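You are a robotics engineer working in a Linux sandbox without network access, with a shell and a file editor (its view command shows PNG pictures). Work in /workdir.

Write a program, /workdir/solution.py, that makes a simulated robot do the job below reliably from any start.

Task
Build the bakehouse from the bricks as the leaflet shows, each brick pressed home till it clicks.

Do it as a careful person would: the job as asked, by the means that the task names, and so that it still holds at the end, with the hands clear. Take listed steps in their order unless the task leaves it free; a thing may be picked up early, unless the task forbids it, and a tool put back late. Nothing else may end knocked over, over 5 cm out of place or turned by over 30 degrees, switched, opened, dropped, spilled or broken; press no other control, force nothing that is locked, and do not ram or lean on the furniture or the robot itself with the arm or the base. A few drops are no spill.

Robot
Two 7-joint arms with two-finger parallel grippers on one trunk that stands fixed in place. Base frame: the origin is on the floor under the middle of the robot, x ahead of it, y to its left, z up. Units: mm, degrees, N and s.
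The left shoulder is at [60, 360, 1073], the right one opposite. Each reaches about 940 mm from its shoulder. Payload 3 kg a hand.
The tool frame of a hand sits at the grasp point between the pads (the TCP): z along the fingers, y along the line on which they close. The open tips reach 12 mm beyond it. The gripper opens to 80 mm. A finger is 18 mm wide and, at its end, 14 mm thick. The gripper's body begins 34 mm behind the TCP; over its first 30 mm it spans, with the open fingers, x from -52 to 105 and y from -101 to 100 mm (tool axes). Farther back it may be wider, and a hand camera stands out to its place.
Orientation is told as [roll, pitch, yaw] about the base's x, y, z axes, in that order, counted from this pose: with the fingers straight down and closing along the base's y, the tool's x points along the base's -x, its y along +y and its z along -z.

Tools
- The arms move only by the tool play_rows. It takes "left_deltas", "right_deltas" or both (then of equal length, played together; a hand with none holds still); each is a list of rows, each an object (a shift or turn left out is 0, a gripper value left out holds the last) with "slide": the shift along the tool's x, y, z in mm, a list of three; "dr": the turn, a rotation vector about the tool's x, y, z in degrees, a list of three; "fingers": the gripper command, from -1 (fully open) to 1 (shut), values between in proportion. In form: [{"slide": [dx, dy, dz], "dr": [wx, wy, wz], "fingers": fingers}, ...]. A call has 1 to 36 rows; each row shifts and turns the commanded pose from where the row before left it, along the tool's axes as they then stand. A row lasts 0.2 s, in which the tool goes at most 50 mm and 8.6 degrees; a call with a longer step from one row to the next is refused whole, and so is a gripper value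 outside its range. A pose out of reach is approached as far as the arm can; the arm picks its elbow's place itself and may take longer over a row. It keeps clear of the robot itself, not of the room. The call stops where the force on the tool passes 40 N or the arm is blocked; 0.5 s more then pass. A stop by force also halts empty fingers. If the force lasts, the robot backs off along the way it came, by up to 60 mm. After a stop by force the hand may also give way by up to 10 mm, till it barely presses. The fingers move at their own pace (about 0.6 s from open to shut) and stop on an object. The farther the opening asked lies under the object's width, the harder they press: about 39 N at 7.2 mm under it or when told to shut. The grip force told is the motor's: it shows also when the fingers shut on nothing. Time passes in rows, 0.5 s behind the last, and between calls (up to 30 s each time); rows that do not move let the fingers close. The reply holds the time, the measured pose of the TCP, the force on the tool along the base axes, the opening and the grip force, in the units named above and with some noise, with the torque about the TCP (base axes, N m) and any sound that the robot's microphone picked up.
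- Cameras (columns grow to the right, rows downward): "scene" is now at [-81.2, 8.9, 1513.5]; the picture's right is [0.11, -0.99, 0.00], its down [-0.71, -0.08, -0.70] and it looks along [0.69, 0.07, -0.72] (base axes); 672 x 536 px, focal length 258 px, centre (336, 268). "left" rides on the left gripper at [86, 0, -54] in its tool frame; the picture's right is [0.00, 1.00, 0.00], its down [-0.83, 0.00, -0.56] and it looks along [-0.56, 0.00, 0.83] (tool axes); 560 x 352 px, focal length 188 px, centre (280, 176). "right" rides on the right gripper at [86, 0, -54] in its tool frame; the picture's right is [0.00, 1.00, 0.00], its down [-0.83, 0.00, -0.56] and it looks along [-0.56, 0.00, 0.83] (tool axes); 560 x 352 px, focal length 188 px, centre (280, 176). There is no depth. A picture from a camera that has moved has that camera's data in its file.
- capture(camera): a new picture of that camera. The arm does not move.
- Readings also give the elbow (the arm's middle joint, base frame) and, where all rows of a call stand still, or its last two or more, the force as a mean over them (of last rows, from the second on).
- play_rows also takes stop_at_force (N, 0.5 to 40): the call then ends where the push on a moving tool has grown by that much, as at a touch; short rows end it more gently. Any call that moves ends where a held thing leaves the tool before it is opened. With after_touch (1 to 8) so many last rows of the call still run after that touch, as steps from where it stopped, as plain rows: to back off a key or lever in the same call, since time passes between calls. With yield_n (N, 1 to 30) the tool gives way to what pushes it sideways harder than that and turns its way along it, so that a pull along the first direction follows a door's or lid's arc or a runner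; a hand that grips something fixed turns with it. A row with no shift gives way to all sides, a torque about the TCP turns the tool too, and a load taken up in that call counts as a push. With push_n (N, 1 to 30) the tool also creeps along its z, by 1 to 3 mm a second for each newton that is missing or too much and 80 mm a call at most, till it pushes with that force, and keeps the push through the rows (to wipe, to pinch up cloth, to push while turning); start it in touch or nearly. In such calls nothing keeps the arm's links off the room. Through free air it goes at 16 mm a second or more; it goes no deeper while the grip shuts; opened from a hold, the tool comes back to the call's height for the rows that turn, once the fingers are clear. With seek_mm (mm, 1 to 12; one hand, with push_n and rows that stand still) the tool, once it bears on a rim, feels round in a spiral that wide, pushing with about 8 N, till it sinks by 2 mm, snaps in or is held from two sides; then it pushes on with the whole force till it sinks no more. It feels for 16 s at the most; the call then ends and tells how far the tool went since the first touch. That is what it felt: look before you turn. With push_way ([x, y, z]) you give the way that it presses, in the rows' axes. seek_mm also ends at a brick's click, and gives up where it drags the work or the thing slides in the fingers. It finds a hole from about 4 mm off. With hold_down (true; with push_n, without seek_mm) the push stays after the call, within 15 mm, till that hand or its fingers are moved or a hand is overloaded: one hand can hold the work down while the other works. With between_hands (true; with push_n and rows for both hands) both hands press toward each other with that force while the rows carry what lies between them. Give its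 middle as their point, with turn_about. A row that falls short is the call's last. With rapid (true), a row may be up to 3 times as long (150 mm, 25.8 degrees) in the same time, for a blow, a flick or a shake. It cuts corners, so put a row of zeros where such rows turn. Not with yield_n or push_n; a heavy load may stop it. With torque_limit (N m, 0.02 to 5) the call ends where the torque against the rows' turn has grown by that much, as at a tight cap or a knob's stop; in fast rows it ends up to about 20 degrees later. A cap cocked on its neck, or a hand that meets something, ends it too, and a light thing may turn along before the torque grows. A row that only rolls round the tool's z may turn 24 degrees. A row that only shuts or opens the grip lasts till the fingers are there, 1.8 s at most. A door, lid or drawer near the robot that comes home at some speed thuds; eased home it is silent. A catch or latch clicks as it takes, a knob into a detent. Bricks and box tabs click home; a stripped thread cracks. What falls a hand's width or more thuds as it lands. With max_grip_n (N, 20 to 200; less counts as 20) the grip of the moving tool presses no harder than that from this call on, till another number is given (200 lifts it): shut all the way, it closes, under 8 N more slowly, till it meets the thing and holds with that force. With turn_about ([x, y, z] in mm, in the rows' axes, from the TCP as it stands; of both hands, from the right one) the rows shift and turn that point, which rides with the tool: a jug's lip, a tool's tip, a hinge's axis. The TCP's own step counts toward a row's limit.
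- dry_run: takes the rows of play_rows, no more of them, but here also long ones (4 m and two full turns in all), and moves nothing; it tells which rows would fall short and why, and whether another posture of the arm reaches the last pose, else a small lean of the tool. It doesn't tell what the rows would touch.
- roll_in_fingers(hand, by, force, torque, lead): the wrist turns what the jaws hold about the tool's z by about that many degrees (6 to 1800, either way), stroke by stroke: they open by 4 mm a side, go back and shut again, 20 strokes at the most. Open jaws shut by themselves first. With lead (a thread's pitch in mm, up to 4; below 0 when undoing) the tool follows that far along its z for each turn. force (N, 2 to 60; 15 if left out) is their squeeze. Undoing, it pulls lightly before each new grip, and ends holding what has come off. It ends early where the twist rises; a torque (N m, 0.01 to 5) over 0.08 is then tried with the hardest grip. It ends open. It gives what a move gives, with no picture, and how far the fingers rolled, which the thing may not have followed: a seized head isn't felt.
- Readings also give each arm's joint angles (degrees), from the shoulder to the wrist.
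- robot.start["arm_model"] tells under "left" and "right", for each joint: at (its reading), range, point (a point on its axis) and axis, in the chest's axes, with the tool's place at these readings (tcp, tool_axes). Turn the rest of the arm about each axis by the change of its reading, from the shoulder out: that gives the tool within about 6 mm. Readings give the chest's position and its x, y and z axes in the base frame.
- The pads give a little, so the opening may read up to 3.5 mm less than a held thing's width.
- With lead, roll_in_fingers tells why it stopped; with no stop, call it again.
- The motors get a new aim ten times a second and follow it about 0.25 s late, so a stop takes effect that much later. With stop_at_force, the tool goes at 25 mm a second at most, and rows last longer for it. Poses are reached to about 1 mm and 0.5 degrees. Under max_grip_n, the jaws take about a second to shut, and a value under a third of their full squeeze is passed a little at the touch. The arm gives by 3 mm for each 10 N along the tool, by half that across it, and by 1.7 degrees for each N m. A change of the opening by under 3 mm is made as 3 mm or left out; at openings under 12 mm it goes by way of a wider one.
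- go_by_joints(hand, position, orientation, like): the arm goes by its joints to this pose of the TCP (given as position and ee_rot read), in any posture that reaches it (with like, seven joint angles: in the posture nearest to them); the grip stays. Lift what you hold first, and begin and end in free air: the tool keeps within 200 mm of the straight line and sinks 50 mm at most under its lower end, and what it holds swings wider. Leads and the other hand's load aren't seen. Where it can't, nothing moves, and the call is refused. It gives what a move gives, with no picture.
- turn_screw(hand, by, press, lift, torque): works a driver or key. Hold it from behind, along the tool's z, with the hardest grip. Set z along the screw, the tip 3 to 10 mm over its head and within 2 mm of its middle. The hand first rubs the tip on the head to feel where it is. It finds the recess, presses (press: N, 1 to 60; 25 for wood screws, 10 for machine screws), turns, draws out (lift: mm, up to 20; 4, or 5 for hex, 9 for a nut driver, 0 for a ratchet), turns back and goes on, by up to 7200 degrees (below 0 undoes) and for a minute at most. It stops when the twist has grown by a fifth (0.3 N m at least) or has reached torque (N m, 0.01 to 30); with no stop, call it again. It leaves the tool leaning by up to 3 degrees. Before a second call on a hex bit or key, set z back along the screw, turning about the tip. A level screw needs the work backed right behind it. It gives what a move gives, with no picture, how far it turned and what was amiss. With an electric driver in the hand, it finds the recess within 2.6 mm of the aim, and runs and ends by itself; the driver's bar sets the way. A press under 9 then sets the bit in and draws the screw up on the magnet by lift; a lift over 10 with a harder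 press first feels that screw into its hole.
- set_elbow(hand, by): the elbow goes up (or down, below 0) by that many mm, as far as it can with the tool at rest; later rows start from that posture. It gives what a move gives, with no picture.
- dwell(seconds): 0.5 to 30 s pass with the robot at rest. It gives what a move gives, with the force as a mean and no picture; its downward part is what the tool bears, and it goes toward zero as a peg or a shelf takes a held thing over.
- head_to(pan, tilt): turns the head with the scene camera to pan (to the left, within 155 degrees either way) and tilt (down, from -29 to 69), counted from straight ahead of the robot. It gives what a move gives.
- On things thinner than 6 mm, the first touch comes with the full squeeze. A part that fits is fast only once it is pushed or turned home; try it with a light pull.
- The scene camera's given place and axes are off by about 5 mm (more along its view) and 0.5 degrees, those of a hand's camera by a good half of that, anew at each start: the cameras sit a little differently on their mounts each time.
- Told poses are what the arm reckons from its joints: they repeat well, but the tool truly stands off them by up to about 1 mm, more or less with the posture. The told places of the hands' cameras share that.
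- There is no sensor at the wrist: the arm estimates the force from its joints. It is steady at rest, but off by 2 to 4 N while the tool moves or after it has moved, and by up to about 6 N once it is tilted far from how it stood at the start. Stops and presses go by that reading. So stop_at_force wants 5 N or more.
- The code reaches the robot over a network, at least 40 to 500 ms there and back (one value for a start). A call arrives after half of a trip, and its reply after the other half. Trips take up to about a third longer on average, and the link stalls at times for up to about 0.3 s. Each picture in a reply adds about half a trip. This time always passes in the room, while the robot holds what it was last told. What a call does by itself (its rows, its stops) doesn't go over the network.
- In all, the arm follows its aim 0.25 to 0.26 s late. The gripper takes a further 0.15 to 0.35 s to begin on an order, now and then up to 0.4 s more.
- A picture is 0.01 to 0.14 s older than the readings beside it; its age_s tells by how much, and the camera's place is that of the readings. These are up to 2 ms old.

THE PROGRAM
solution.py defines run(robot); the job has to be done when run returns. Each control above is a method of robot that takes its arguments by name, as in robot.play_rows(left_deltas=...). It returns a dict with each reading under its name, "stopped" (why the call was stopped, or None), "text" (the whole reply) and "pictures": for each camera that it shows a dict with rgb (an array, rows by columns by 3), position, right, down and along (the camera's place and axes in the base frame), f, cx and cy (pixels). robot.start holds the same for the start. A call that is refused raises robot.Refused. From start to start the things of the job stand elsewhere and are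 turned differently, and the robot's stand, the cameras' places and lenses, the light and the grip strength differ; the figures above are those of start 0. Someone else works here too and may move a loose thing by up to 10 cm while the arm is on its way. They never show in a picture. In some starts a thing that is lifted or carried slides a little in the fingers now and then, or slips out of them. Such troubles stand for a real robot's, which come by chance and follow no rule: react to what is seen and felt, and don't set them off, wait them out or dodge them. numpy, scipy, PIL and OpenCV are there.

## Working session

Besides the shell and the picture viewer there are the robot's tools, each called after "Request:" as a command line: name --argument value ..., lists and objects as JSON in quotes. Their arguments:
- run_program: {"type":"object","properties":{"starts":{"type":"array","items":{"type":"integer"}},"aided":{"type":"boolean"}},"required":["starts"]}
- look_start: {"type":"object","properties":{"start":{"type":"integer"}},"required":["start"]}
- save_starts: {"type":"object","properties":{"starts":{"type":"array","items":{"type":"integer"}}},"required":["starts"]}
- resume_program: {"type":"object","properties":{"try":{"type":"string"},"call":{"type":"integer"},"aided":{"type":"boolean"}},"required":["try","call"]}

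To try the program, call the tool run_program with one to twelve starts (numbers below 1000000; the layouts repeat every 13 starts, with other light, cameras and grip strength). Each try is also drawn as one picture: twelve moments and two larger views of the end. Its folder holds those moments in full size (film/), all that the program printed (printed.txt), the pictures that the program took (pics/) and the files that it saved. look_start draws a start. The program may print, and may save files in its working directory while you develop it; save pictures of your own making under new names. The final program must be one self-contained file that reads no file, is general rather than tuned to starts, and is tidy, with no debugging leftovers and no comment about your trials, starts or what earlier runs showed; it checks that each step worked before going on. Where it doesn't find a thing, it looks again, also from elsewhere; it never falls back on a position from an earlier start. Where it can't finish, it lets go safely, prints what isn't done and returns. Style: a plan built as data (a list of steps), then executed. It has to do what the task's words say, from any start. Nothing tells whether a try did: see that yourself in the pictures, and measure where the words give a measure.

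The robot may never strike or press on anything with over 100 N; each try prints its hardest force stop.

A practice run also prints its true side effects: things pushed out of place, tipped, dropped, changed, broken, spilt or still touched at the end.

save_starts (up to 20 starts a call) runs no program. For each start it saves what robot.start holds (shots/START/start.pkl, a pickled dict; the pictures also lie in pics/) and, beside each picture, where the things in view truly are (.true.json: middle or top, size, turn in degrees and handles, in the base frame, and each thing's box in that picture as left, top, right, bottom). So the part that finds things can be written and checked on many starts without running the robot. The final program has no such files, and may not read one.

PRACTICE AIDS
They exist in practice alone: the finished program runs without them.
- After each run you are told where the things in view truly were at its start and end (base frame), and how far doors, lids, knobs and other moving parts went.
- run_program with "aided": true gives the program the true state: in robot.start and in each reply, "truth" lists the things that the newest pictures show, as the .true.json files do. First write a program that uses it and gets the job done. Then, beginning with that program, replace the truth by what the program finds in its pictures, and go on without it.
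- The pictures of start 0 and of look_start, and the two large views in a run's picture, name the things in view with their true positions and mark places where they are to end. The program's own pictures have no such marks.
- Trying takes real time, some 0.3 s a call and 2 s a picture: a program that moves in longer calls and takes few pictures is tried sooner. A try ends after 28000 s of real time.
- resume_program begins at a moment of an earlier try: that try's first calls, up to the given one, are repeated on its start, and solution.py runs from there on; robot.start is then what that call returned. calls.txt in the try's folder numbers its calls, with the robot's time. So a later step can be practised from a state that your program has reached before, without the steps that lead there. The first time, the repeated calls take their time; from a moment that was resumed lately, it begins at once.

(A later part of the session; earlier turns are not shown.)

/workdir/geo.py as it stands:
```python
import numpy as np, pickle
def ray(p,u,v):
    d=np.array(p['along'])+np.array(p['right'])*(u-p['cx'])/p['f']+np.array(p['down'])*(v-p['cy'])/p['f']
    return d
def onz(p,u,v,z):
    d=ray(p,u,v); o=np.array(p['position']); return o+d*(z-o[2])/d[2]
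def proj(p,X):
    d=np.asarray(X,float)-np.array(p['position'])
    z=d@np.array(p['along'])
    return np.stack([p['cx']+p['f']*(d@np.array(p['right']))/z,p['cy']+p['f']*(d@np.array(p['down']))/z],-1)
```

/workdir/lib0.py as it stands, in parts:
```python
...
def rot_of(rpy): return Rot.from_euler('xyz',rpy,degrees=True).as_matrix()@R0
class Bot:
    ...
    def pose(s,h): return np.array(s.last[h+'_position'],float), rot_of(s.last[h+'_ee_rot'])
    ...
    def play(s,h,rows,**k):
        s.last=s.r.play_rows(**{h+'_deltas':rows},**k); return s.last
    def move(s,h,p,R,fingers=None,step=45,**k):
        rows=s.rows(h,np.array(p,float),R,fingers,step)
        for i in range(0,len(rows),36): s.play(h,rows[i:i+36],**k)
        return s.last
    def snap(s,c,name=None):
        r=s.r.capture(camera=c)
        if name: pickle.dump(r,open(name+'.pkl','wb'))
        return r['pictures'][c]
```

View /workdir/pics/a.png

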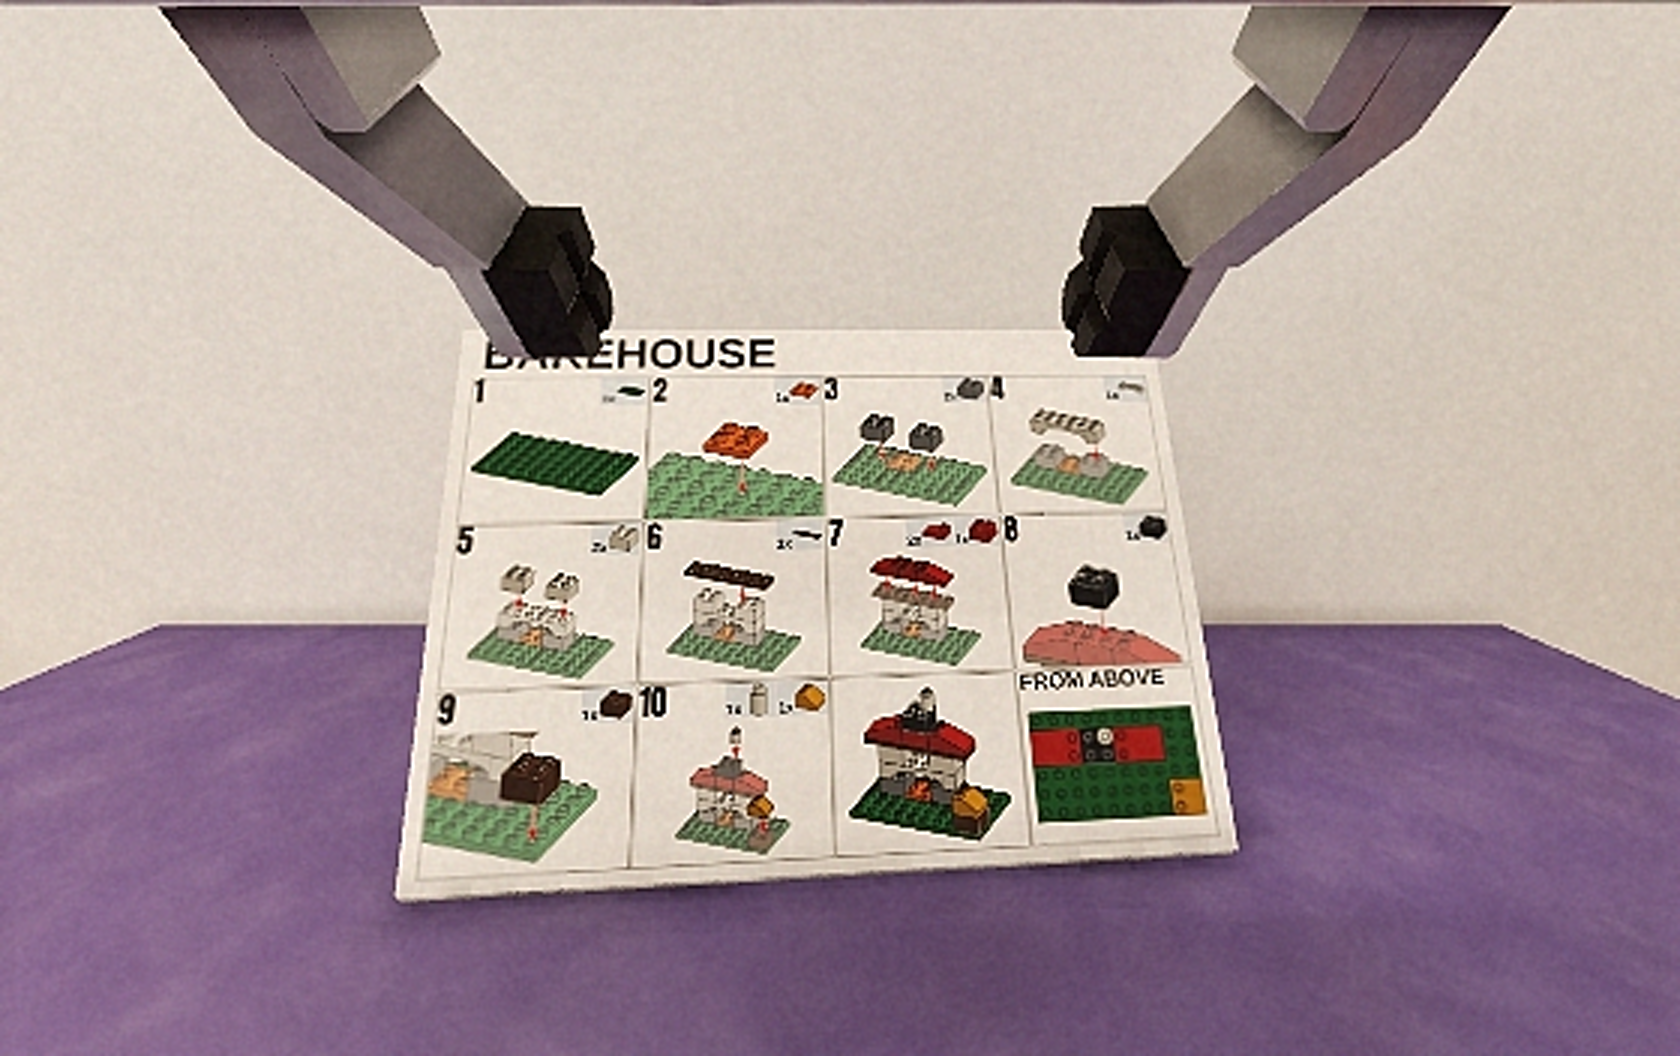

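```bash
cd /workdir; cat lib0.py > solution.py; cat >> solution.py <<'E'
def run(robot):
    b=Bot(robot)
    b.move('left',[500,480,1050],rot_of([0,0,0]))
    S=np.array([60,-360,1073.])
    k=0
    for t,pitch in (([1050,-130,900],-50),([1050,-20,900],-50),([1050,70,900],-50),([1050,70,1000],-58),([1050,-60,1000],-58)):
        d=np.array(t)-S; yaw=np.degrees(np.arctan2(d[1],d[0]))
        p=S+d/np.linalg.norm(d)*932
        if k==0: b.move('right',[800,-150,1000],rot_of([0,pitch,yaw]))
        r=b.move('right',p,rot_of([0,pitch,yaw]))
        print(p,r['right_position'],r['right_ee_rot'],r['stopped'],r['t'])
        b.snap('right',f'leaf_{k}');k+=1
    b.move('right',[750,-200,1000],rot_of([0,-30,0]))
    # look at the left gripper from the right hand's camera
    b.move('right',[620,-220,950],rot_of([0,-56,90]))
    b.move('left',[620,20,900],rot_of([0,0,0]))
    print(b.last['text'])
    pickle.dump(b.last,open('g0r.pkl','wb'));b.snap('right','g0')
    b.move('left',[620,-40,900],rot_of([0,0,90]))
    pickle.dump(b.last,open('g1r.pkl','wb'));b.snap('right','g1')
    b.move('left',[620,-40,900],rot_of([0,0,90]),fingers=0.2)
    b.play('left',[{}]*4)
    pickle.dump(b.last,open('g2r.pkl','wb'));b.snap('right','g2');b.snap('left','g2l')
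    b.move('left',[620,-40,900],rot_of([0,0,90]),fingers=1)
    b.play('left',[{}]*4)
    pickle.dump(b.last,open('g3r.pkl','wb'));b.snap('right','g3');b.snap('left','g3l')
    print(b.last['text'])
E
```

```text
(no output)
```

Request:
run_program --starts '[8]' --aided true

```text
start 8: the program ran to its end; ended at 39 s after 26 calls; force stops 0; side effects: none; picture: runs/005_start8/film.png
truly, at the start (base frame, mm): green base plate middle [820.0, 190.0, 745.0], turned -174.0 degrees; orange two-by-two building plate middle [773.0, -35.0, 745.0], turned -166.0 degrees; grey two-by-two brick middle [844.0, -19.0, 752.0], turned -93.0 degrees; grey two-by-two brick middle [809.0, -305.0, 752.0], turned 44.0 degrees; white two-by-six arch brick middle [716.0, 393.0, 752.0], turned 86.0 degrees; white two-by-two brick middle [740.0, 46.0, 752.0], turned 101.0 degrees; white two-by-two brick middle [670.0, 280.0, 752.0], turned -146.0 degrees; brown two-by-eight building plate middle [630.0, 392.0, 745.0], turned -108.0 degrees; red two-by-two brick middle [809.0, -226.0, 752.0], turned 79.0 degrees; red two-by-three sloped brick middle [696.0, -251.0, 752.0], turned -122.0 degrees; red two-by-three sloped brick middle [611.0, -166.0, 752.0], turned -151.0 degrees; black two-by-two brick middle [879.0, 39.0, 752.0], turned -58.0 degrees; brown two-by-two brick middle [657.0, 178.0, 752.0], turned -162.0 degrees; yellow two-by-two sloped brick middle [792.0, -104.0, 752.0], turned -39.0 degrees; white round brick middle [887.0, 390.0, 752.0], turned -136.0 degrees
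truly, at the end (base frame, mm): green base plate middle [820.0, 190.0, 745.0], turned -174.0 degrees; orange two-by-two building plate middle [773.0, -35.0, 745.0], turned -166.0 degrees; grey two-by-two brick middle [844.0, -19.0, 752.0], turned -93.0 degrees; white two-by-six arch brick middle [716.0, 393.0, 752.0], turned 86.0 degrees; white two-by-two brick middle [740.0, 46.0, 752.0], turned 101.0 degrees; white two-by-two brick middle [670.0, 280.0, 752.0], turned -146.0 degrees; brown two-by-eight building plate middle [630.0, 392.0, 745.0], turned -108.0 degrees; red two-by-two brick middle [809.0, -226.0, 752.0], turned 79.0 degrees; red two-by-three sloped brick middle [696.0, -251.0, 752.0], turned -122.0 degrees; red two-by-three sloped brick middle [611.0, -166.0, 752.0], turned -151.0 degrees; black two-by-two brick middle [879.0, 39.0, 752.0], turned -58.0 degrees; brown two-by-two brick middle [657.0, 178.0, 752.0], turned -162.0 degrees; yellow two-by-two sloped brick middle [792.0, -104.0, 752.0], turned -39.0 degrees; white round brick middle [887.0, 390.0, 752.0], turned -136.0 degrees
[ 954.95042557 -152.08222436  916.60967311] [954.6, -152.2, 916.1] [-0.1, -49.8, 13.1] None 6.2
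[929.66795995 -61.32615517 921.02772013] [930.1, -61.0, 921.3] [-0.3, -50.1, 19.3] None 8.2
[904.07309318   6.61760613 925.50035847] [904.0, 5.9, 925.4] [-0.1, -50.2, 23.7] None 10.9
[ 912.89805418   10.45067    1010.10953742] [912.7, 11.2, 1010.2] [0.4, -58.1, 22.9] None 13.4
[ 949.73409904  -90.38360635 1007.39334421] [949.4, -90.0, 1007.9] [0.3, -57.9, 16.7] None 16.1
t: 25.5
left_position: [619.3, 19.6, 900.0]
left_ee_rot: [0.2, 0.1, 0.1]
left_wrist_force: [-0.1, -0.7, -1.8]
left_torque: [0.13, -0.02, 0.01]
left_width: 80.0
left_finger_force: 0.1
left_joint angles: [21.0, 30.4, 11.5, 102.6, -8.0, 48.0, 36.4]
left_elbow: [269.1, 261.9, 1305.0]
right_position: [619.6, -219.9, 951.4]
right_ee_rot: [0.1, -55.8, 90.1]
right_wrist_force: [2.5, 2.3, 0.1]
right_torque: [0.03, -0.01, -0.06]
right_width: 80.0
right_finger_force: 0.1
right_joint angles: [-70.3, 61.6, 77.4, 124.9, -5.7, 38.0, -88.4]
right_elbow: [232.1, -602.9, 1207.0]
left joints allow a turn about the tool's z of: [270.0, -120.0]
chest position: [-0.1, 0.3, 1073.1]
chest axes: [[1.0, -0.0001, 0.0001], [0.0001, 1.0, -0.0002], [-0.0001, 0.0002, 1.0]]
head pan, tilt: [2.6, 47.7]
t: 37.5
left_position: [619.5, -39.8, 900.1]
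left_ee_rot: [-0.2, -0.1, 90.0]
left_wrist_force: [1.2, 0.0, -1.0]
left_mean force: [1.22, 0.05, -1.09]
left_torque: [0.27, 0.19, 0.14]
left_width: 0.0
left_finger_force: 28.7
left_joint angles: [48.3, 36.0, -15.0, 93.8, 11.0, 51.5, 119.2]
left_elbow: [241.9, 187.0, 1282.0]
right_position: [619.8, -220.1, 951.2]
right_ee_rot: [0.2, -55.8, 90.1]
right_wrist_force: [1.8, 2.1, -0.7]
right_mean force: [1.77, 2.15, -0.79]
right_torque: [0.31, 0.07, 0.03]
right_width: 80.0
right_finger_force: 0.0
right_joint angles: [-70.3, 61.7, 77.4, 124.9, -5.7, 38.0, -88.4]
right_elbow: [232.1, -602.9, 1207.0]
left joints allow a turn about the tool's z of: [360.0, -20.0]
chest position: [-0.0, 0.1, 1073.1]
chest axes: [[1.0, 0.0, 0.0], [0.0, 1.0, 0.0], [0.0, 0.0, 1.0]]
head pan, tilt: [2.6, 47.7]
```

```bash
cd /workdir; cat > rectleaf.py <<'E'
import pickle,cv2,sys,numpy as np
from geo import *
def L(n,c='right'): return pickle.load(open(f'runs/005_start8/{n}.pkl','rb'))['pictures'][c]
ims=[L(f'leaf_{k}')['rgb'][::-1,::-1,::-1] for k in (0,2)]
cv2.imwrite('pics/a.png',np.vstack([cv2.resize(im[90:352,40:520],None,fx=3,fy=3,interpolation=cv2.INTER_CUBIC) for im in ims]))
ims=[L(f'g{k}')['rgb'][::-1,::-1,::-1] for k in range(4)]+[L(f'g{k}l','left')['rgb'][::-1,::-1,::-1] for k in (2,3)]
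cv2.imwrite('pics/b.png',cv2.resize(np.vstack([np.hstack(ims[i:i+2]) for i in (0,2,4)]),None,fx=1.5,fy=1.5,interpolation=cv2.INTER_CUBIC))
E
python3 rectleaf.py
```

```text
(no output)
```

View /workdir/pics/a.png

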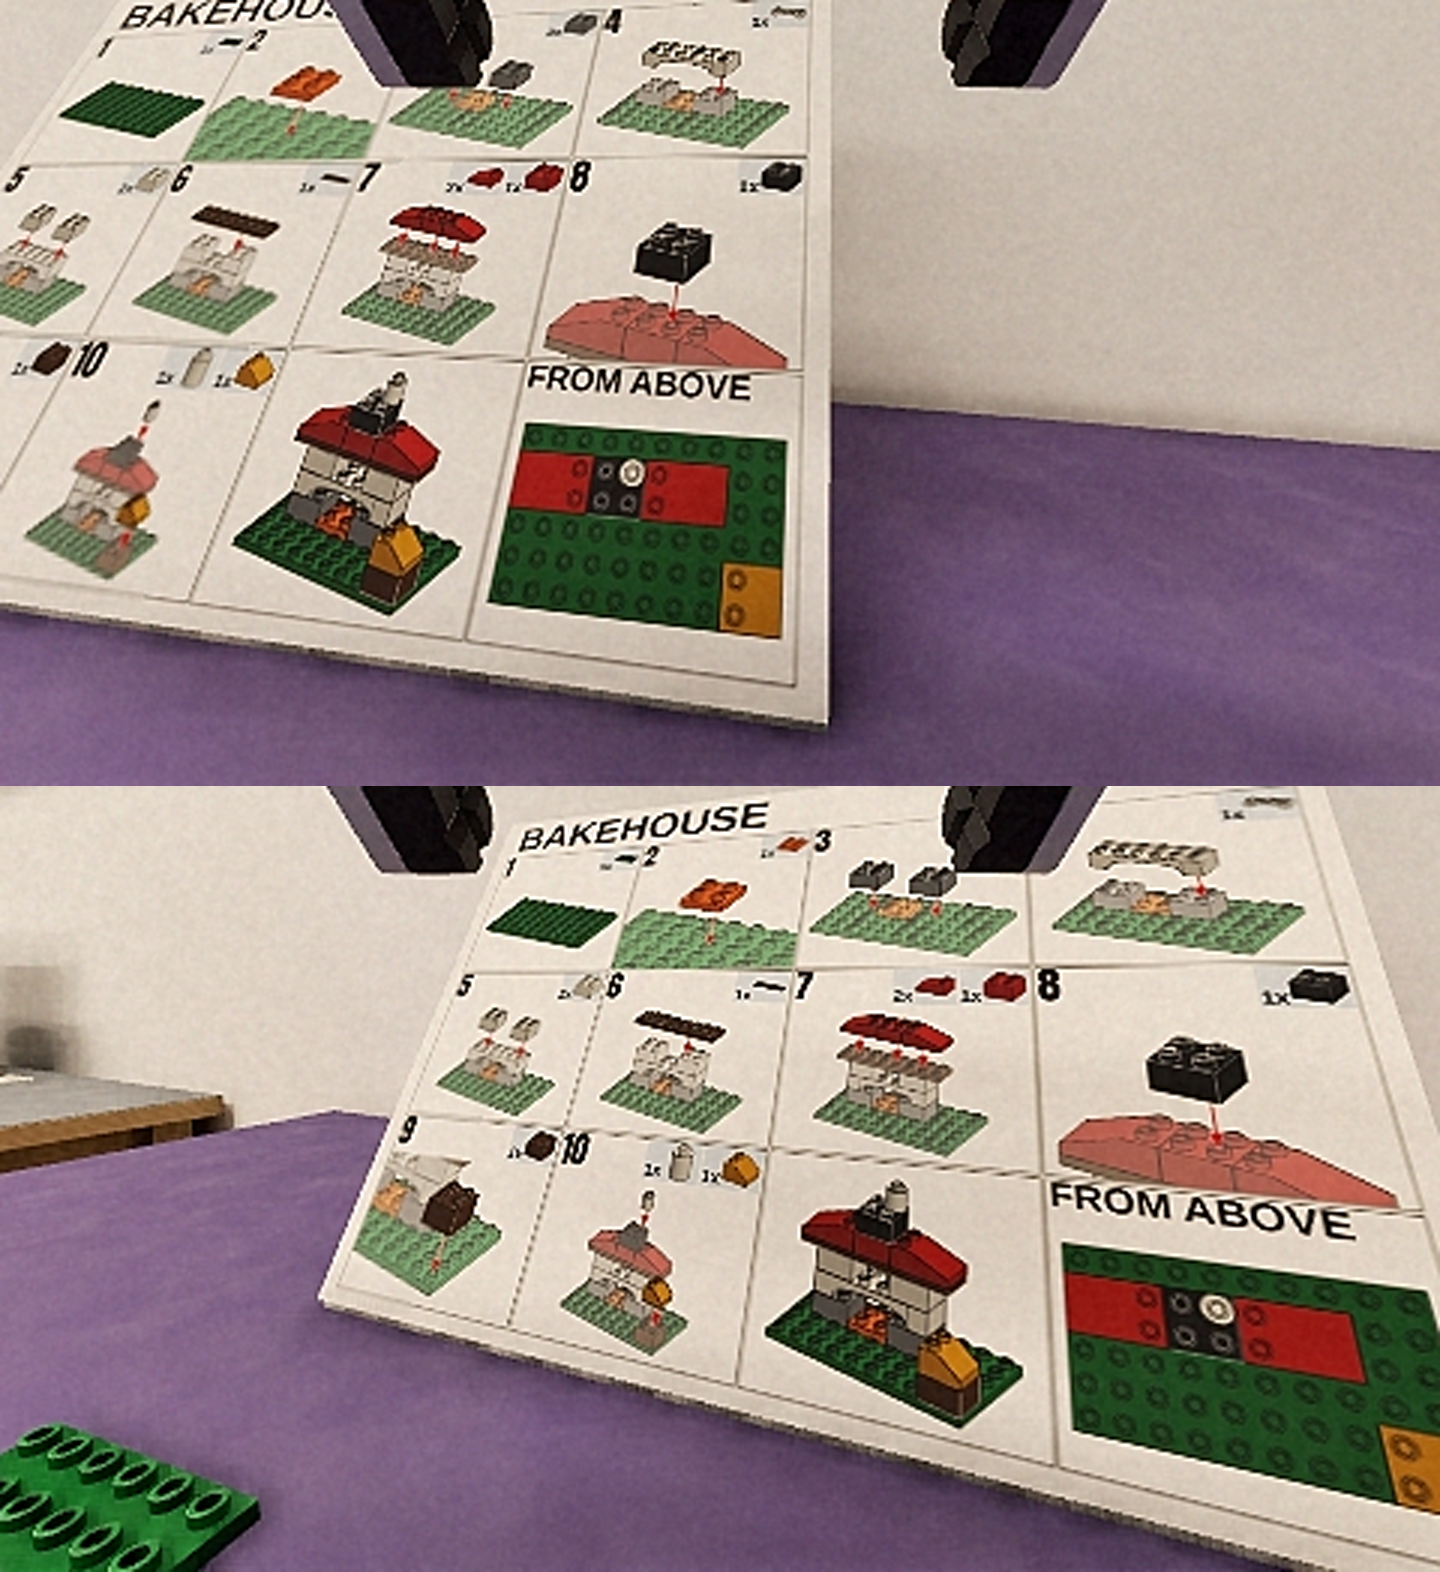

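View /workdir/pics/b.png

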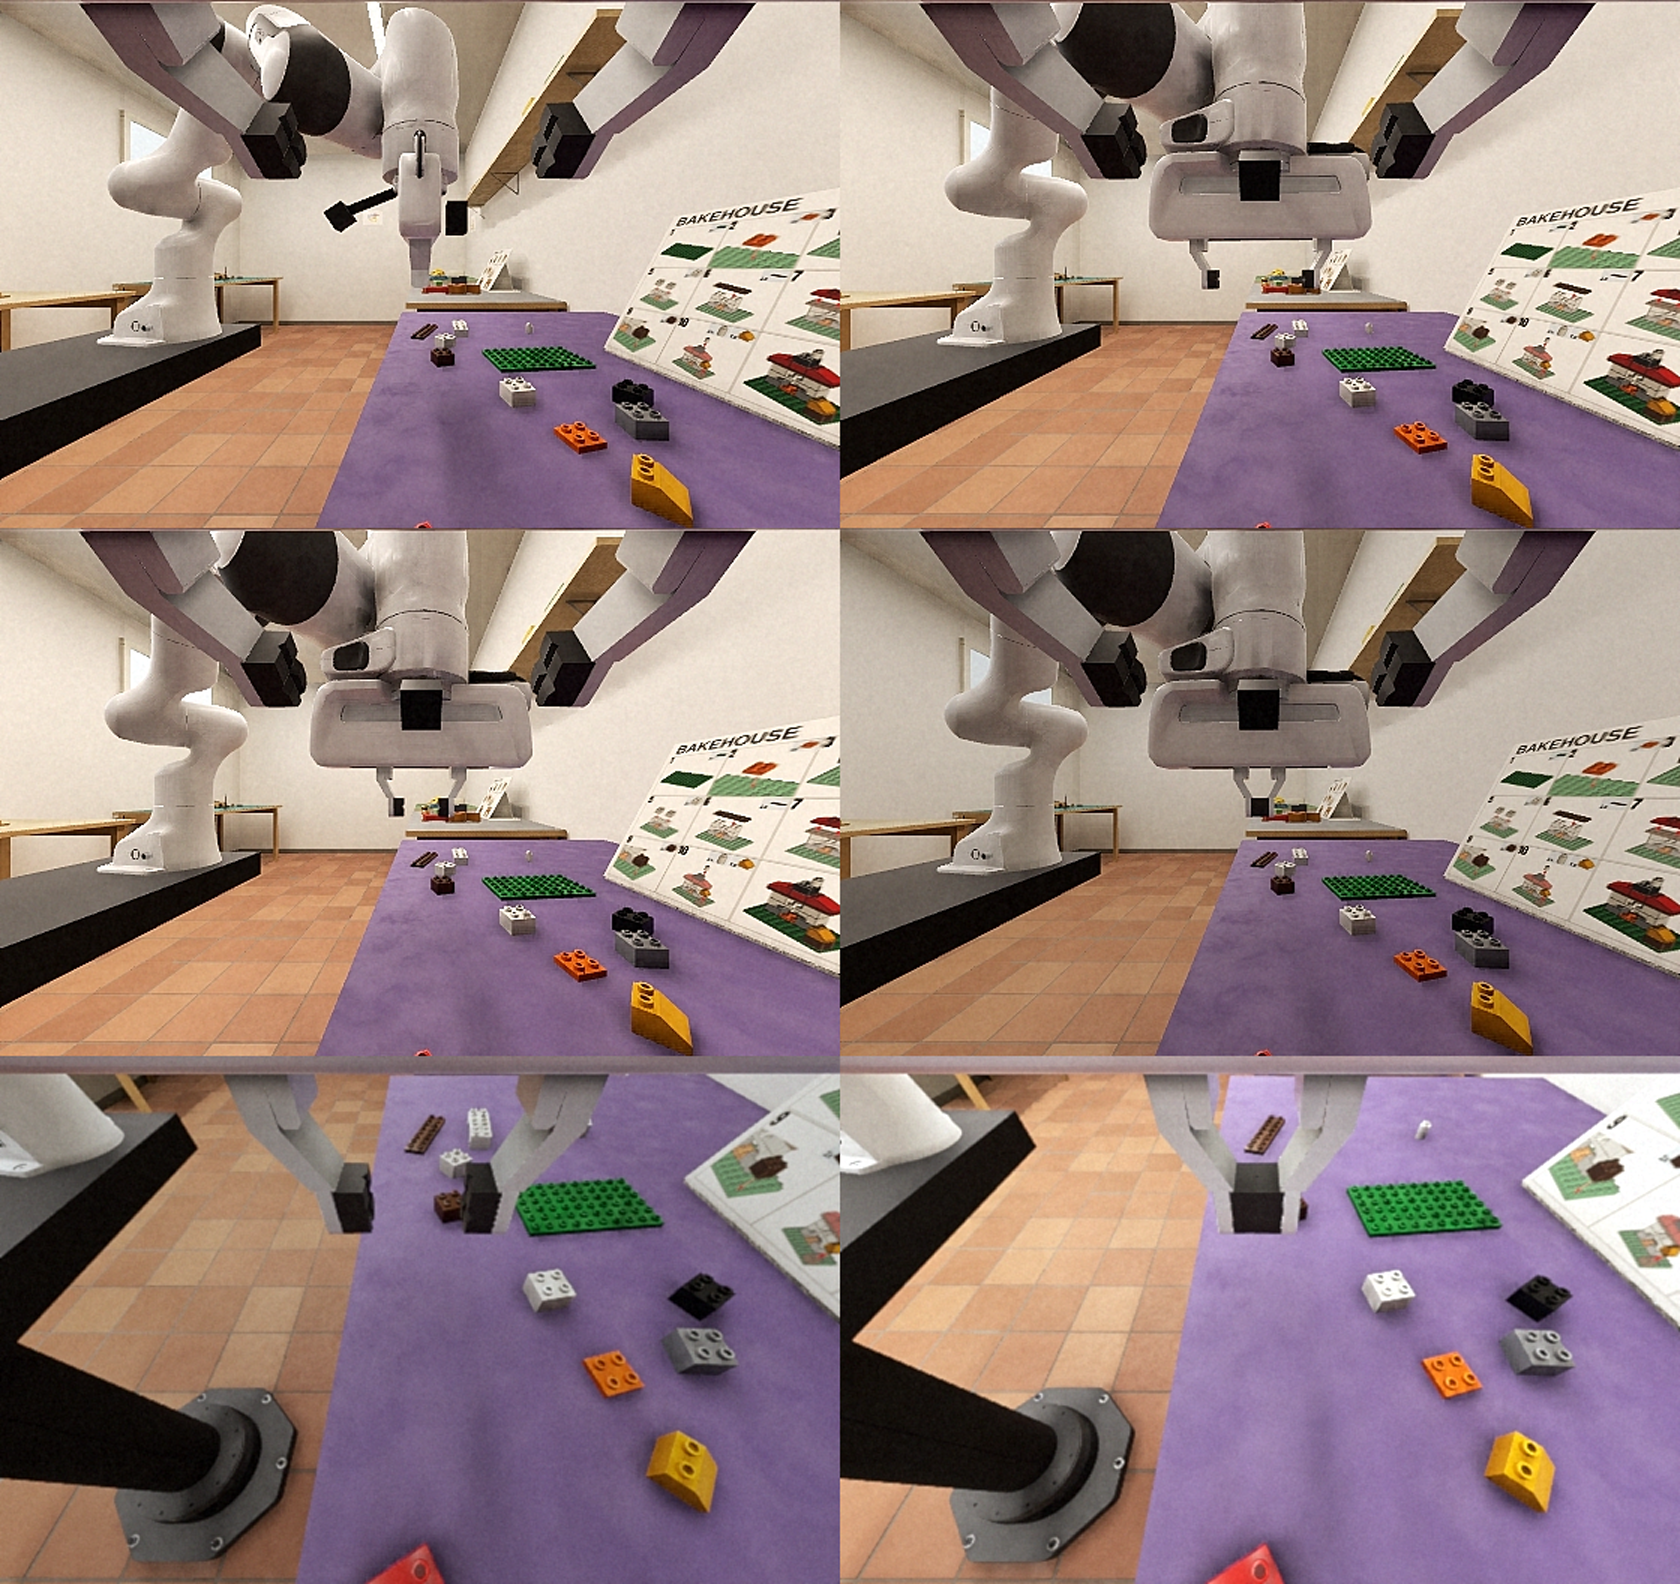

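```bash
cd /workdir; cat > gm.py <<'E'
import pickle,cv2,sys,numpy as np
from geo import *
from lib0 import rot_of
out=[]
for k,ax in ((0,0),(2,1)):
    p=pickle.load(open(f'runs/005_start8/g{k}.pkl','rb'))['pictures']['right']
    r=pickle.load(open(f'runs/005_start8/g{k}r.pkl','rb'))
    P=np.array(r['left_position']);R=rot_of(r['left_ee_rot'])
    s=3.5
    a=np.arange(-120,120,1/s);z=np.arange(-160,30,1/s)
    A,Z=np.meshgrid(a,z)
    X=P+A[...,None]*R[:,ax]+Z[...,None]*R[:,2]
    uv=proj(p,X).astype(np.float32)
    im=cv2.remap(p['rgb'][...,::-1].copy(),uv[...,0]-.5,uv[...,1]-.5,cv2.INTER_CUBIC)
    for v in range(-120,120,20):
        cv2.line(im,(int((v+120)*s),0),(int((v+120)*s),im.shape[0]),(0,255,0),1);cv2.putText(im,str(v),(int((v+120)*s),12),0,.4,(0,0,255))
    for v in range(-160,30,20):
        cv2.line(im,(0,int((v+160)*s)),(im.shape[1],int((v+160)*s)),(0,255,0),1);cv2.putText(im,str(v),(0,int((v+160)*s)),0,.4,(0,0,255))
    out.append(im)
cv2.imwrite('pics/a.png',np.hstack(out))
E
python3 gm.py
```

```text
(no output)
```

View /workdir/pics/a.png

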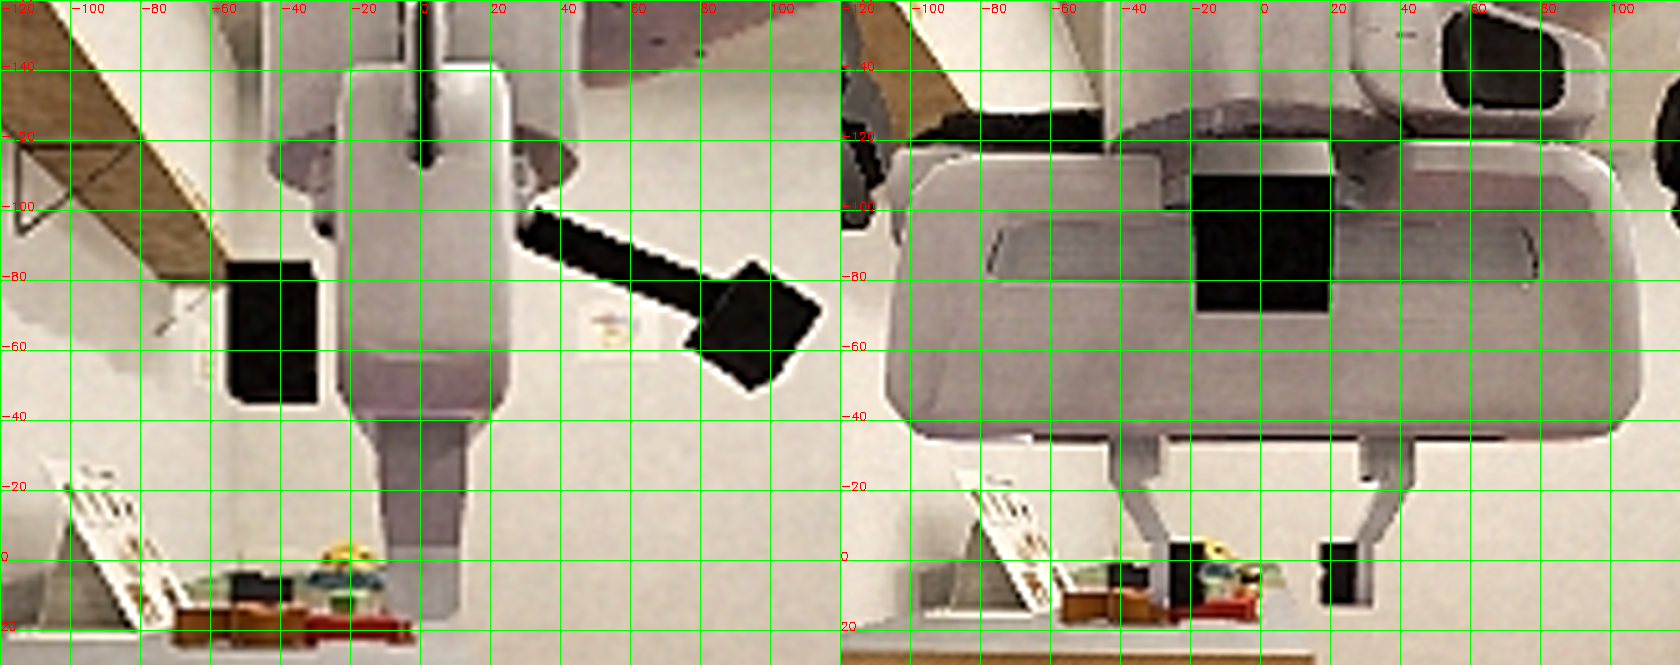

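```bash
cd /workdir; cat >> lib0.py <<'E'
def brief(r,h,tag=''):
    extra=[l for l in r['text'].split('\n') if not any(l.startswith(k) for k in ('t:','left_','right_','chest','head','left joints','right joints'))]
    print(tag,'t',r['t'],r[h+'_position'],r[h+'_ee_rot'],'F',r[h+'_wrist_force'],'T',r[h+'_torque'],'w',r[h+'_width'],r[h+'_finger_force'],'| stopped:',r['stopped'],extra,flush=True)
def find(tr,name,near=None):
    c=[t for t in tr if t['name']==name]
    if near is not None: c.sort(key=lambda t:np.hypot(t['centre'][0]-near[0],t['centre'][1]-near[1]))
    return c[0] if c else None
def fcmd(w): return float(np.clip(1-w/40,-1,1))
def wrap(a,m): return (a+m/2)%m-m/2
E
cat lib0.py > solution.py; cat >> solution.py <<'E'
def run(robot):
    b=Bot(robot);h='right'
    tr=robot.start['truth']
    pl=find(tr,'green base plate')
    def site(u,v):
        a=np.radians(pl['yaw']);return np.array(pl['centre'][:2])+np.array([u*np.cos(a)-v*np.sin(a),u*np.sin(a)+v*np.cos(a)])
    k=0
    for name,near,uv,off,mode in (('grey two-by-two brick',(595,-432),(16,16),(0,0),'push'),('red two-by-two brick',(654,-520),(-48,16),(1.5,1.5),'push'),('white two-by-two brick',(786,-281),(64,-32),(2.5,-1.5),'seek')):
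        k+=1
        t=find(tr,name,near);c=t['centre'];yaw=wrap(t['yaw'],90)
        R=rot_of([0,0,yaw])
        brief(b.move(h,[c[0],c[1],820],R,fcmd(56)),h,'above')
        b.snap(h,f'pre{k}')
        brief(b.move(h,[c[0],c[1],760],R,step=25),h,'down')
        brief(b.play(h,[{'fingers':1}]),h,'grip')
        brief(b.move(h,[c[0],c[1],820],R),h,'up')
        b.snap(h,f'held{k}')
        s=site(*uv)+off;R=rot_of([0,0,wrap(pl['yaw'],90)])
        brief(b.move(h,[s[0],s[1],820],R),h,'over %s'%s)
        brief(b.move(h,[s[0],s[1],774],R),h,'near')
        brief(b.move(h,[s[0],s[1],773],R),h,'near')
        b.snap(h,f'near{k}')
        if mode=='push':
            for f in (5,10,15,20,30):
                brief(b.play(h,[{}]*5,push_n=f),h,'push %d'%f)
        else:
            brief(b.play(h,[{}]*2,push_n=25,seek_mm=4),h,'seek')
            print(b.last['text']);print(b.last.keys())
        b.snap(h,f'in{k}')
        brief(b.play(h,[{'fingers':fcmd(44)}]),h,'open')
        p,R=b.pose(h)
        brief(b.move(h,p+[0,0,60],R),h,'up')
        r=robot.capture(camera=h)
        print(find(r['truth'],name,s),find(r['truth'],'green base plate'))
    brief(b.move(h,[600,-289,950],R),h,'up')
E
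```

```text
(no output)
```

Request:
run_program --starts '[9]' --aided true

```text
start 9: the program ran to its end; ended at 89 s after 54 calls; force stops 0; side effects: none; picture: runs/006_start9/film.png
truly, at the start (base frame, mm): green base plate middle [629.0, -289.0, 745.0], turned -90.0 degrees; orange two-by-two building plate middle [832.0, 298.0, 745.0], turned -47.0 degrees; grey two-by-two brick middle [595.0, -432.0, 752.0], turned -100.0 degrees; grey two-by-two brick middle [778.0, -80.0, 752.0], turned 115.0 degrees; white two-by-six arch brick middle [831.0, 5.0, 752.0], turned 52.0 degrees; white two-by-two brick middle [786.0, -281.0, 752.0], turned -147.0 degrees; white two-by-two brick middle [695.0, 239.0, 752.0], turned 61.0 degrees; brown two-by-eight building plate middle [643.0, 361.0, 745.0], turned 93.0 degrees; red two-by-two brick middle [654.0, -520.0, 752.0], turned 6.0 degrees; red two-by-three sloped brick middle [706.0, -99.0, 752.0], turned 135.0 degrees; red two-by-three sloped brick middle [798.0, -192.0, 752.0], turned 15.0 degrees; black two-by-two brick middle [759.0, -525.0, 752.0], turned -67.0 degrees; brown two-by-two brick middle [748.0, 51.0, 752.0], turned -133.0 degrees; yellow two-by-two sloped brick middle [861.0, -451.0, 752.0], turned -35.0 degrees; white round brick middle [588.0, -52.0, 752.0], turned 157.0 degrees
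truly, at the end (base frame, mm): green base plate middle [634.0, -291.0, 745.0], turned -92.0 degrees; orange two-by-two building plate middle [832.0, 298.0, 745.0], turned -47.0 degrees; grey two-by-two brick middle [649.0, -307.0, 758.0], turned -92.0 degrees; grey two-by-two brick middle [778.0, -80.0, 752.0], turned 115.0 degrees; white two-by-six arch brick middle [831.0, 5.0, 752.0], turned 52.0 degrees; white two-by-two brick middle [598.0, -354.0, 762.0], turned 180.0 degrees; white two-by-two brick middle [695.0, 239.0, 752.0], turned 61.0 degrees; brown two-by-eight building plate middle [643.0, 361.0, 745.0], turned 93.0 degrees; red two-by-two brick middle [595.0, -482.0, 752.0], turned 3.0 degrees; red two-by-three sloped brick middle [706.0, -99.0, 752.0], turned 135.0 degrees; red two-by-three sloped brick middle [798.0, -192.0, 752.0], turned 15.0 degrees; black two-by-two brick middle [759.0, -525.0, 752.0], turned -67.0 degrees; brown two-by-two brick middle [748.0, 51.0, 752.0], turned -133.0 degrees; yellow two-by-two sloped brick middle [861.0, -451.0, 752.0], turned -35.0 degrees; white round brick middle [588.0, -52.0, 752.0], turned 157.0 degrees
.3, 773.5] [0.1, -0.1, 0.2] F [0.5, -0.8, 0.8] T [0.18, 0.22, -0.09] w 30.7 37.7 | stopped: None []
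near t 64.9 [599.8, -354.3, 773.7] [0.1, 0.0, -0.3] F [0.6, -0.8, 0.7] T [0.24, 0.16, -0.09] w 30.7 38.2 | stopped: None []
seek t 83.0 [599.0, -354.6, 770.4] [0.2, -0.1, 0.0] F [3.3, -1.0, 8.6] T [-0.09, 0.17, -0.16] w 30.7 37.7 | stopped: None ['the right tool went since the first touch: [-1.0, 0.0, 0.0]']
t: 83.0
left_position: [511.7, 154.1, 1047.8]
left_ee_rot: [0.0, 0.0, 0.0]
left_wrist_force: [0.0, 1.4, 0.3]
left_mean force: [0.24, 1.23, 0.11]
left_torque: [-0.12, -0.11, -0.13]
left_width: 80.0
left_finger_force: 0.1
left_joint angles: [19.2, -7.2, 5.2, 130.4, 0.8, 56.8, 24.0]
left_elbow: [96.8, 339.0, 1396.9]
right_position: [599.0, -354.6, 770.4]
right_ee_rot: [0.2, -0.1, 0.0]
right_wrist_force: [3.3, -1.0, 8.6]
right_mean force: [0.91, 0.42, 8.18]
right_torque: [-0.09, 0.17, -0.16]
right_width: 30.7
right_finger_force: 37.7
right_joint angles: [-0.2, 30.6, 0.7, 127.7, -0.4, 21.7, 0.7]
right_elbow: [292.0, -360.0, 1302.9]
right joints allow a turn about the tool's z of: [160.0, -250.0]
the right tool went since the first touch: [-1.0, 0.0, 0.0]
chest position: [0.1, 0.2, 1073.0]
chest axes: [[1.0, 0.0, 0.0001], [0.0, 1.0, -0.0001], [-0.0001, 0.0001, 1.0]]
head pan, tilt: [-1.7, 44.4]
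dict_keys(['stopped', 'text', 't', 'left_position', 'left_ee_rot', 'left_wrist_force', 'left_mean force', 'left_torque', 'left_width', 'left_finger_force', 'left_joint angles', 'left_elbow', 'right_position', 'right_ee_rot', 'right_wrist_force', 'right_mean force', 'right_torque', 'right_width', 'right_finger_force', 'right_joint angles', 'right_elbow', "right joints allow a turn about the tool's z of", 'the right tool went since the first touch', 'chest position', 'chest axes', 'head pan, tilt', 'truth', 'pictures'])
open t 85.3 [598.9, -354.6, 770.3] [0.2, 0.0, 0.0] F [2.1, 1.5, 0.2] T [-0.19, 0.15, -0.16] w 43.7 0.1 | stopped: None []
up t 86.7 [596.8, -353.2, 826.5] [-0.3, 0.0, -0.5] F [0.8, 0.9, -0.6] T [-0.16, -0.17, -0.01] w 43.7 0.0 | stopped: None []
{'name': 'white two-by-two brick', 'centre': [598.0, -354.0, 762.0], 'size': [32.0, 32.0, 23.0], 'yaw': 180.0, 'tilt': 0, 'foot_top_z': [750.0, 774.0]} {'name': 'green base plate', 'centre': [634.0, -291.0, 745.0], 'size': [160.0, 96.0, 11.0], 'yaw': -92.0, 'tilt': 0, 'foot_top_z': [740.0, 751.0]}
up t 88.8 [600.0, -289.9, 950.3] [0.2, 0.0, 0.0] F [2.5, 0.3, 0.3] T [0.08, 0.06, -0.07] w 43.7 0.1 | stopped: None []
```

```bash
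cd /workdir; cat runs/006_start9/printed.txt | head -30
```

```text
above t 2.3 [594.9, -431.6, 820.5] [0.2, 0.0, -10.0] F [1.1, 2.0, 0.8] T [-0.23, 0.12, 0.14] w 56.0 0.1 | stopped: None []
down t 4.2 [595.6, -432.1, 759.6] [0.2, -0.1, -10.0] F [0.5, 0.4, -0.3] T [-0.16, 0.11, -0.08] w 56.0 0.2 | stopped: None []
grip t 6.2 [595.3, -432.0, 759.2] [-0.2, -0.2, -10.2] F [0.3, 0.8, -0.5] T [-0.2, 0.12, 0.0] w 30.9 38.2 | stopped: None []
up t 7.4 [595.3, -432.0, 819.4] [0.0, 0.2, -9.8] F [0.3, 1.1, -1.2] T [-0.22, -0.02, -0.16] w 30.9 37.6 | stopped: None []
over [ 645. -305.] t 9.6 [645.0, -305.0, 821.3] [-0.1, -0.1, -0.1] F [0.5, -0.1, 0.5] T [-0.02, 0.21, -0.07] w 30.9 37.9 | stopped: None []
near t 10.8 [645.4, -304.9, 773.9] [-0.1, -0.2, -0.1] F [-0.5, 1.1, 0.9] T [-0.14, -0.04, -0.03] w 30.9 37.7 | stopped: None []
near t 11.9 [645.3, -304.7, 772.7] [0.4, 0.4, 0.5] F [-0.5, 0.9, 0.7] T [-0.16, -0.09, -0.23] w 30.9 37.9 | stopped: None []
push 5 t 14.2 [645.5, -305.2, 768.9] [0.4, 0.3, 0.4] F [-1.8, 0.8, 5.2] T [-0.38, -0.08, -0.23] w 30.9 37.4 | stopped: None []
push 10 t 16.0 [645.4, -305.2, 768.4] [0.4, 0.2, 0.4] F [-1.4, 0.4, 8.6] T [-0.35, -0.06, -0.22] w 30.9 38.4 | stopped: None []
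push 15 t 17.9 [645.6, -305.0, 765.8] [0.3, 0.0, 0.4] F [-4.5, 0.6, 14.3] T [-0.4, -0.11, -0.18] w 30.9 38.3 | stopped: None ['heard: click']
push 20 t 19.7 [646.4, -304.9, 765.5] [0.0, -0.2, 0.3] F [-5.1, 0.0, 20.2] T [-0.46, -0.13, -0.14] w 30.9 38.1 | stopped: None []
push 30 t 21.6 [646.7, -304.9, 765.4] [0.1, -0.2, 0.3] F [-9.4, -0.5, 30.7] T [-0.4, -0.02, -0.16] w 30.9 37.7 | stopped: None []
open t 24.4 [647.5, -305.1, 765.4] [0.1, -0.3, 0.2] F [-0.4, 0.4, 0.2] T [-0.35, -0.1, -0.22] w 43.9 0.1 | stopped: None []
up t 25.6 [644.7, -305.3, 810.2] [0.1, 0.2, 0.2] F [0.3, 0.7, 0.0] T [0.12, 0.08, 0.0] w 43.9 0.0 | stopped: None []
{'name': 'grey two-by-two brick', 'centre': [647.0, -305.0, 758.0], 'size': [32.0, 32.0, 23.0], 'yaw': -90.0, 'tilt': 0, 'foot_top_z': [746.0, 770.0]} {'name': 'green base plate', 'centre': [631.0, -289.0, 745.0], 'size': [160.0, 96.0, 11.0], 'yaw': -90.0, 'tilt': 0, 'foot_top_z': [740.0, 751.0]}
above t 28.1 [654.2, -520.1, 819.4] [0.1, 0.2, 5.9] F [1.7, 1.0, -1.0] T [-0.05, 0.38, -0.01] w 55.9 0.1 | stopped: None []
down t 30.0 [654.7, -519.8, 761.0] [0.2, -0.2, 6.0] F [-0.3, 0.8, 0.7] T [-0.18, -0.01, -0.07] w 55.9 0.1 | stopped: None []
grip t 31.6 [654.4, -519.7, 760.7] [0.2, -0.2, 6.0] F [-0.2, 0.9, 0.4] T [-0.18, 0.02, -0.1] w 0.0 22.7 | stopped: None []
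up t 32.8 [653.7, -519.5, 819.4] [0.2, -0.2, 6.1] F [1.2, 0.5, 0.2] T [-0.16, 0.16, -0.18] w 0.0 22.6 | stopped: None []
over [ 646.5 -239.5] t 35.7 [646.6, -239.5, 818.9] [-0.5, 0.1, -0.1] F [1.6, -0.2, -0.8] T [-0.08, 0.21, 0.15] w 0.0 22.6 | stopped: None []
near t 36.9 [646.7, -240.0, 774.7] [0.2, 0.0, 0.0] F [2.2, 0.6, -1.2] T [-0.17, 0.32, 0.13] w 0.0 22.5 | stopped: None []
near t 38.0 [646.9, -238.7, 772.5] [0.2, 0.0, 0.0] F [2.1, 0.6, -0.9] T [-0.24, 0.23, 0.03] w 0.0 22.4 | stopped: None []
push 5 t 40.4 [646.9, -238.7, 763.4] [0.2, -0.1, 0.0] F [0.0, -0.1, 4.8] T [-0.18, 0.0, 0.14] w 0.0 22.3 | stopped: None []
push 10 t 42.3 [647.6, -238.6, 763.3] [0.2, -0.2, 0.0] F [-1.8, 1.0, 11.2] T [-0.16, 0.02, 0.12] w 0.0 22.9 | stopped: None []
push 15 t 44.2 [647.6, -238.6, 763.3] [0.2, -0.2, 0.0] F [-3.6, 0.7, 15.5] T [-0.19, 0.08, 0.14] w 0.0 22.2 | stopped: None []
push 20 t 46.0 [647.8, -238.6, 763.3] [0.2, -0.2, 0.0] F [-5.1, 0.5, 19.9] T [-0.21, 0.1, 0.13] w 0.0 22.4 | stopped: None []
push 30 t 47.9 [648.8, -238.5, 763.4] [0.2, -0.3, 0.0] F [-7.9, -0.5, 29.8] T [-0.29, 0.17, 0.16] w 0.0 22.5 | stopped: None []
open t 50.6 [650.2, -238.5, 763.6] [0.2, -0.2, 0.0] F [1.1, 0.6, -1.4] T [-0.13, 0.05, 0.03] w 44.3 0.0 | stopped: None []
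up t 52.1 [646.6, -238.7, 808.6] [0.2, 0.2, 0.0] F [0.7, 1.0, -2.0] T [-0.07, 0.05, -0.03] w 44.3 0.0 | stopped: None []
{'name': 'red two-by-two brick', 'centre': [595.0, -482.0, 752.0], 'size': [32.0, 32.0, 23.0], 'yaw': 3.0, 'tilt': 0, 'foot_top_z': [740.0, 763.0]} {'name': 'green base plate', 'centre': [633.0, -289.0, 745.0], 'size': [160.0, 96.0, 11.0], 'yaw': -90.0, 'tilt': 0, 'foot_top_z': [740.0, 751.0]}
```

```bash
cd /workdir; cat > mont.py <<'E'
import pickle,cv2,sys,numpy as np
def load(f):
    if f.endswith('.png'): im=cv2.imread(f)
    else:
        r=pickle.load(open(f,'rb')); im=list(r['pictures'].values())[0]['rgb'][...,::-1]
    return im[::-1,::-1] if im.shape[1]==560 else im
cols=int(sys.argv[1]);sc=float(sys.argv[2])
ims=[cv2.resize(load(f),None,fx=sc,fy=sc,interpolation=cv2.INTER_CUBIC) for f in sys.argv[3:]]
while len(ims)%cols: ims.append(ims[0]*0)
cv2.imwrite('pics/a.png',np.vstack([np.hstack(ims[i:i+cols]) for i in range(0,len(ims),cols)]))
E
d=runs/006_start9; python3 mont.py 2 1.4 $d/pre1.pkl $d/held1.pkl $d/near1.pkl $d/in1.pkl $d/near3.pkl $d/in3.pkl
```

```text
(no output)
```

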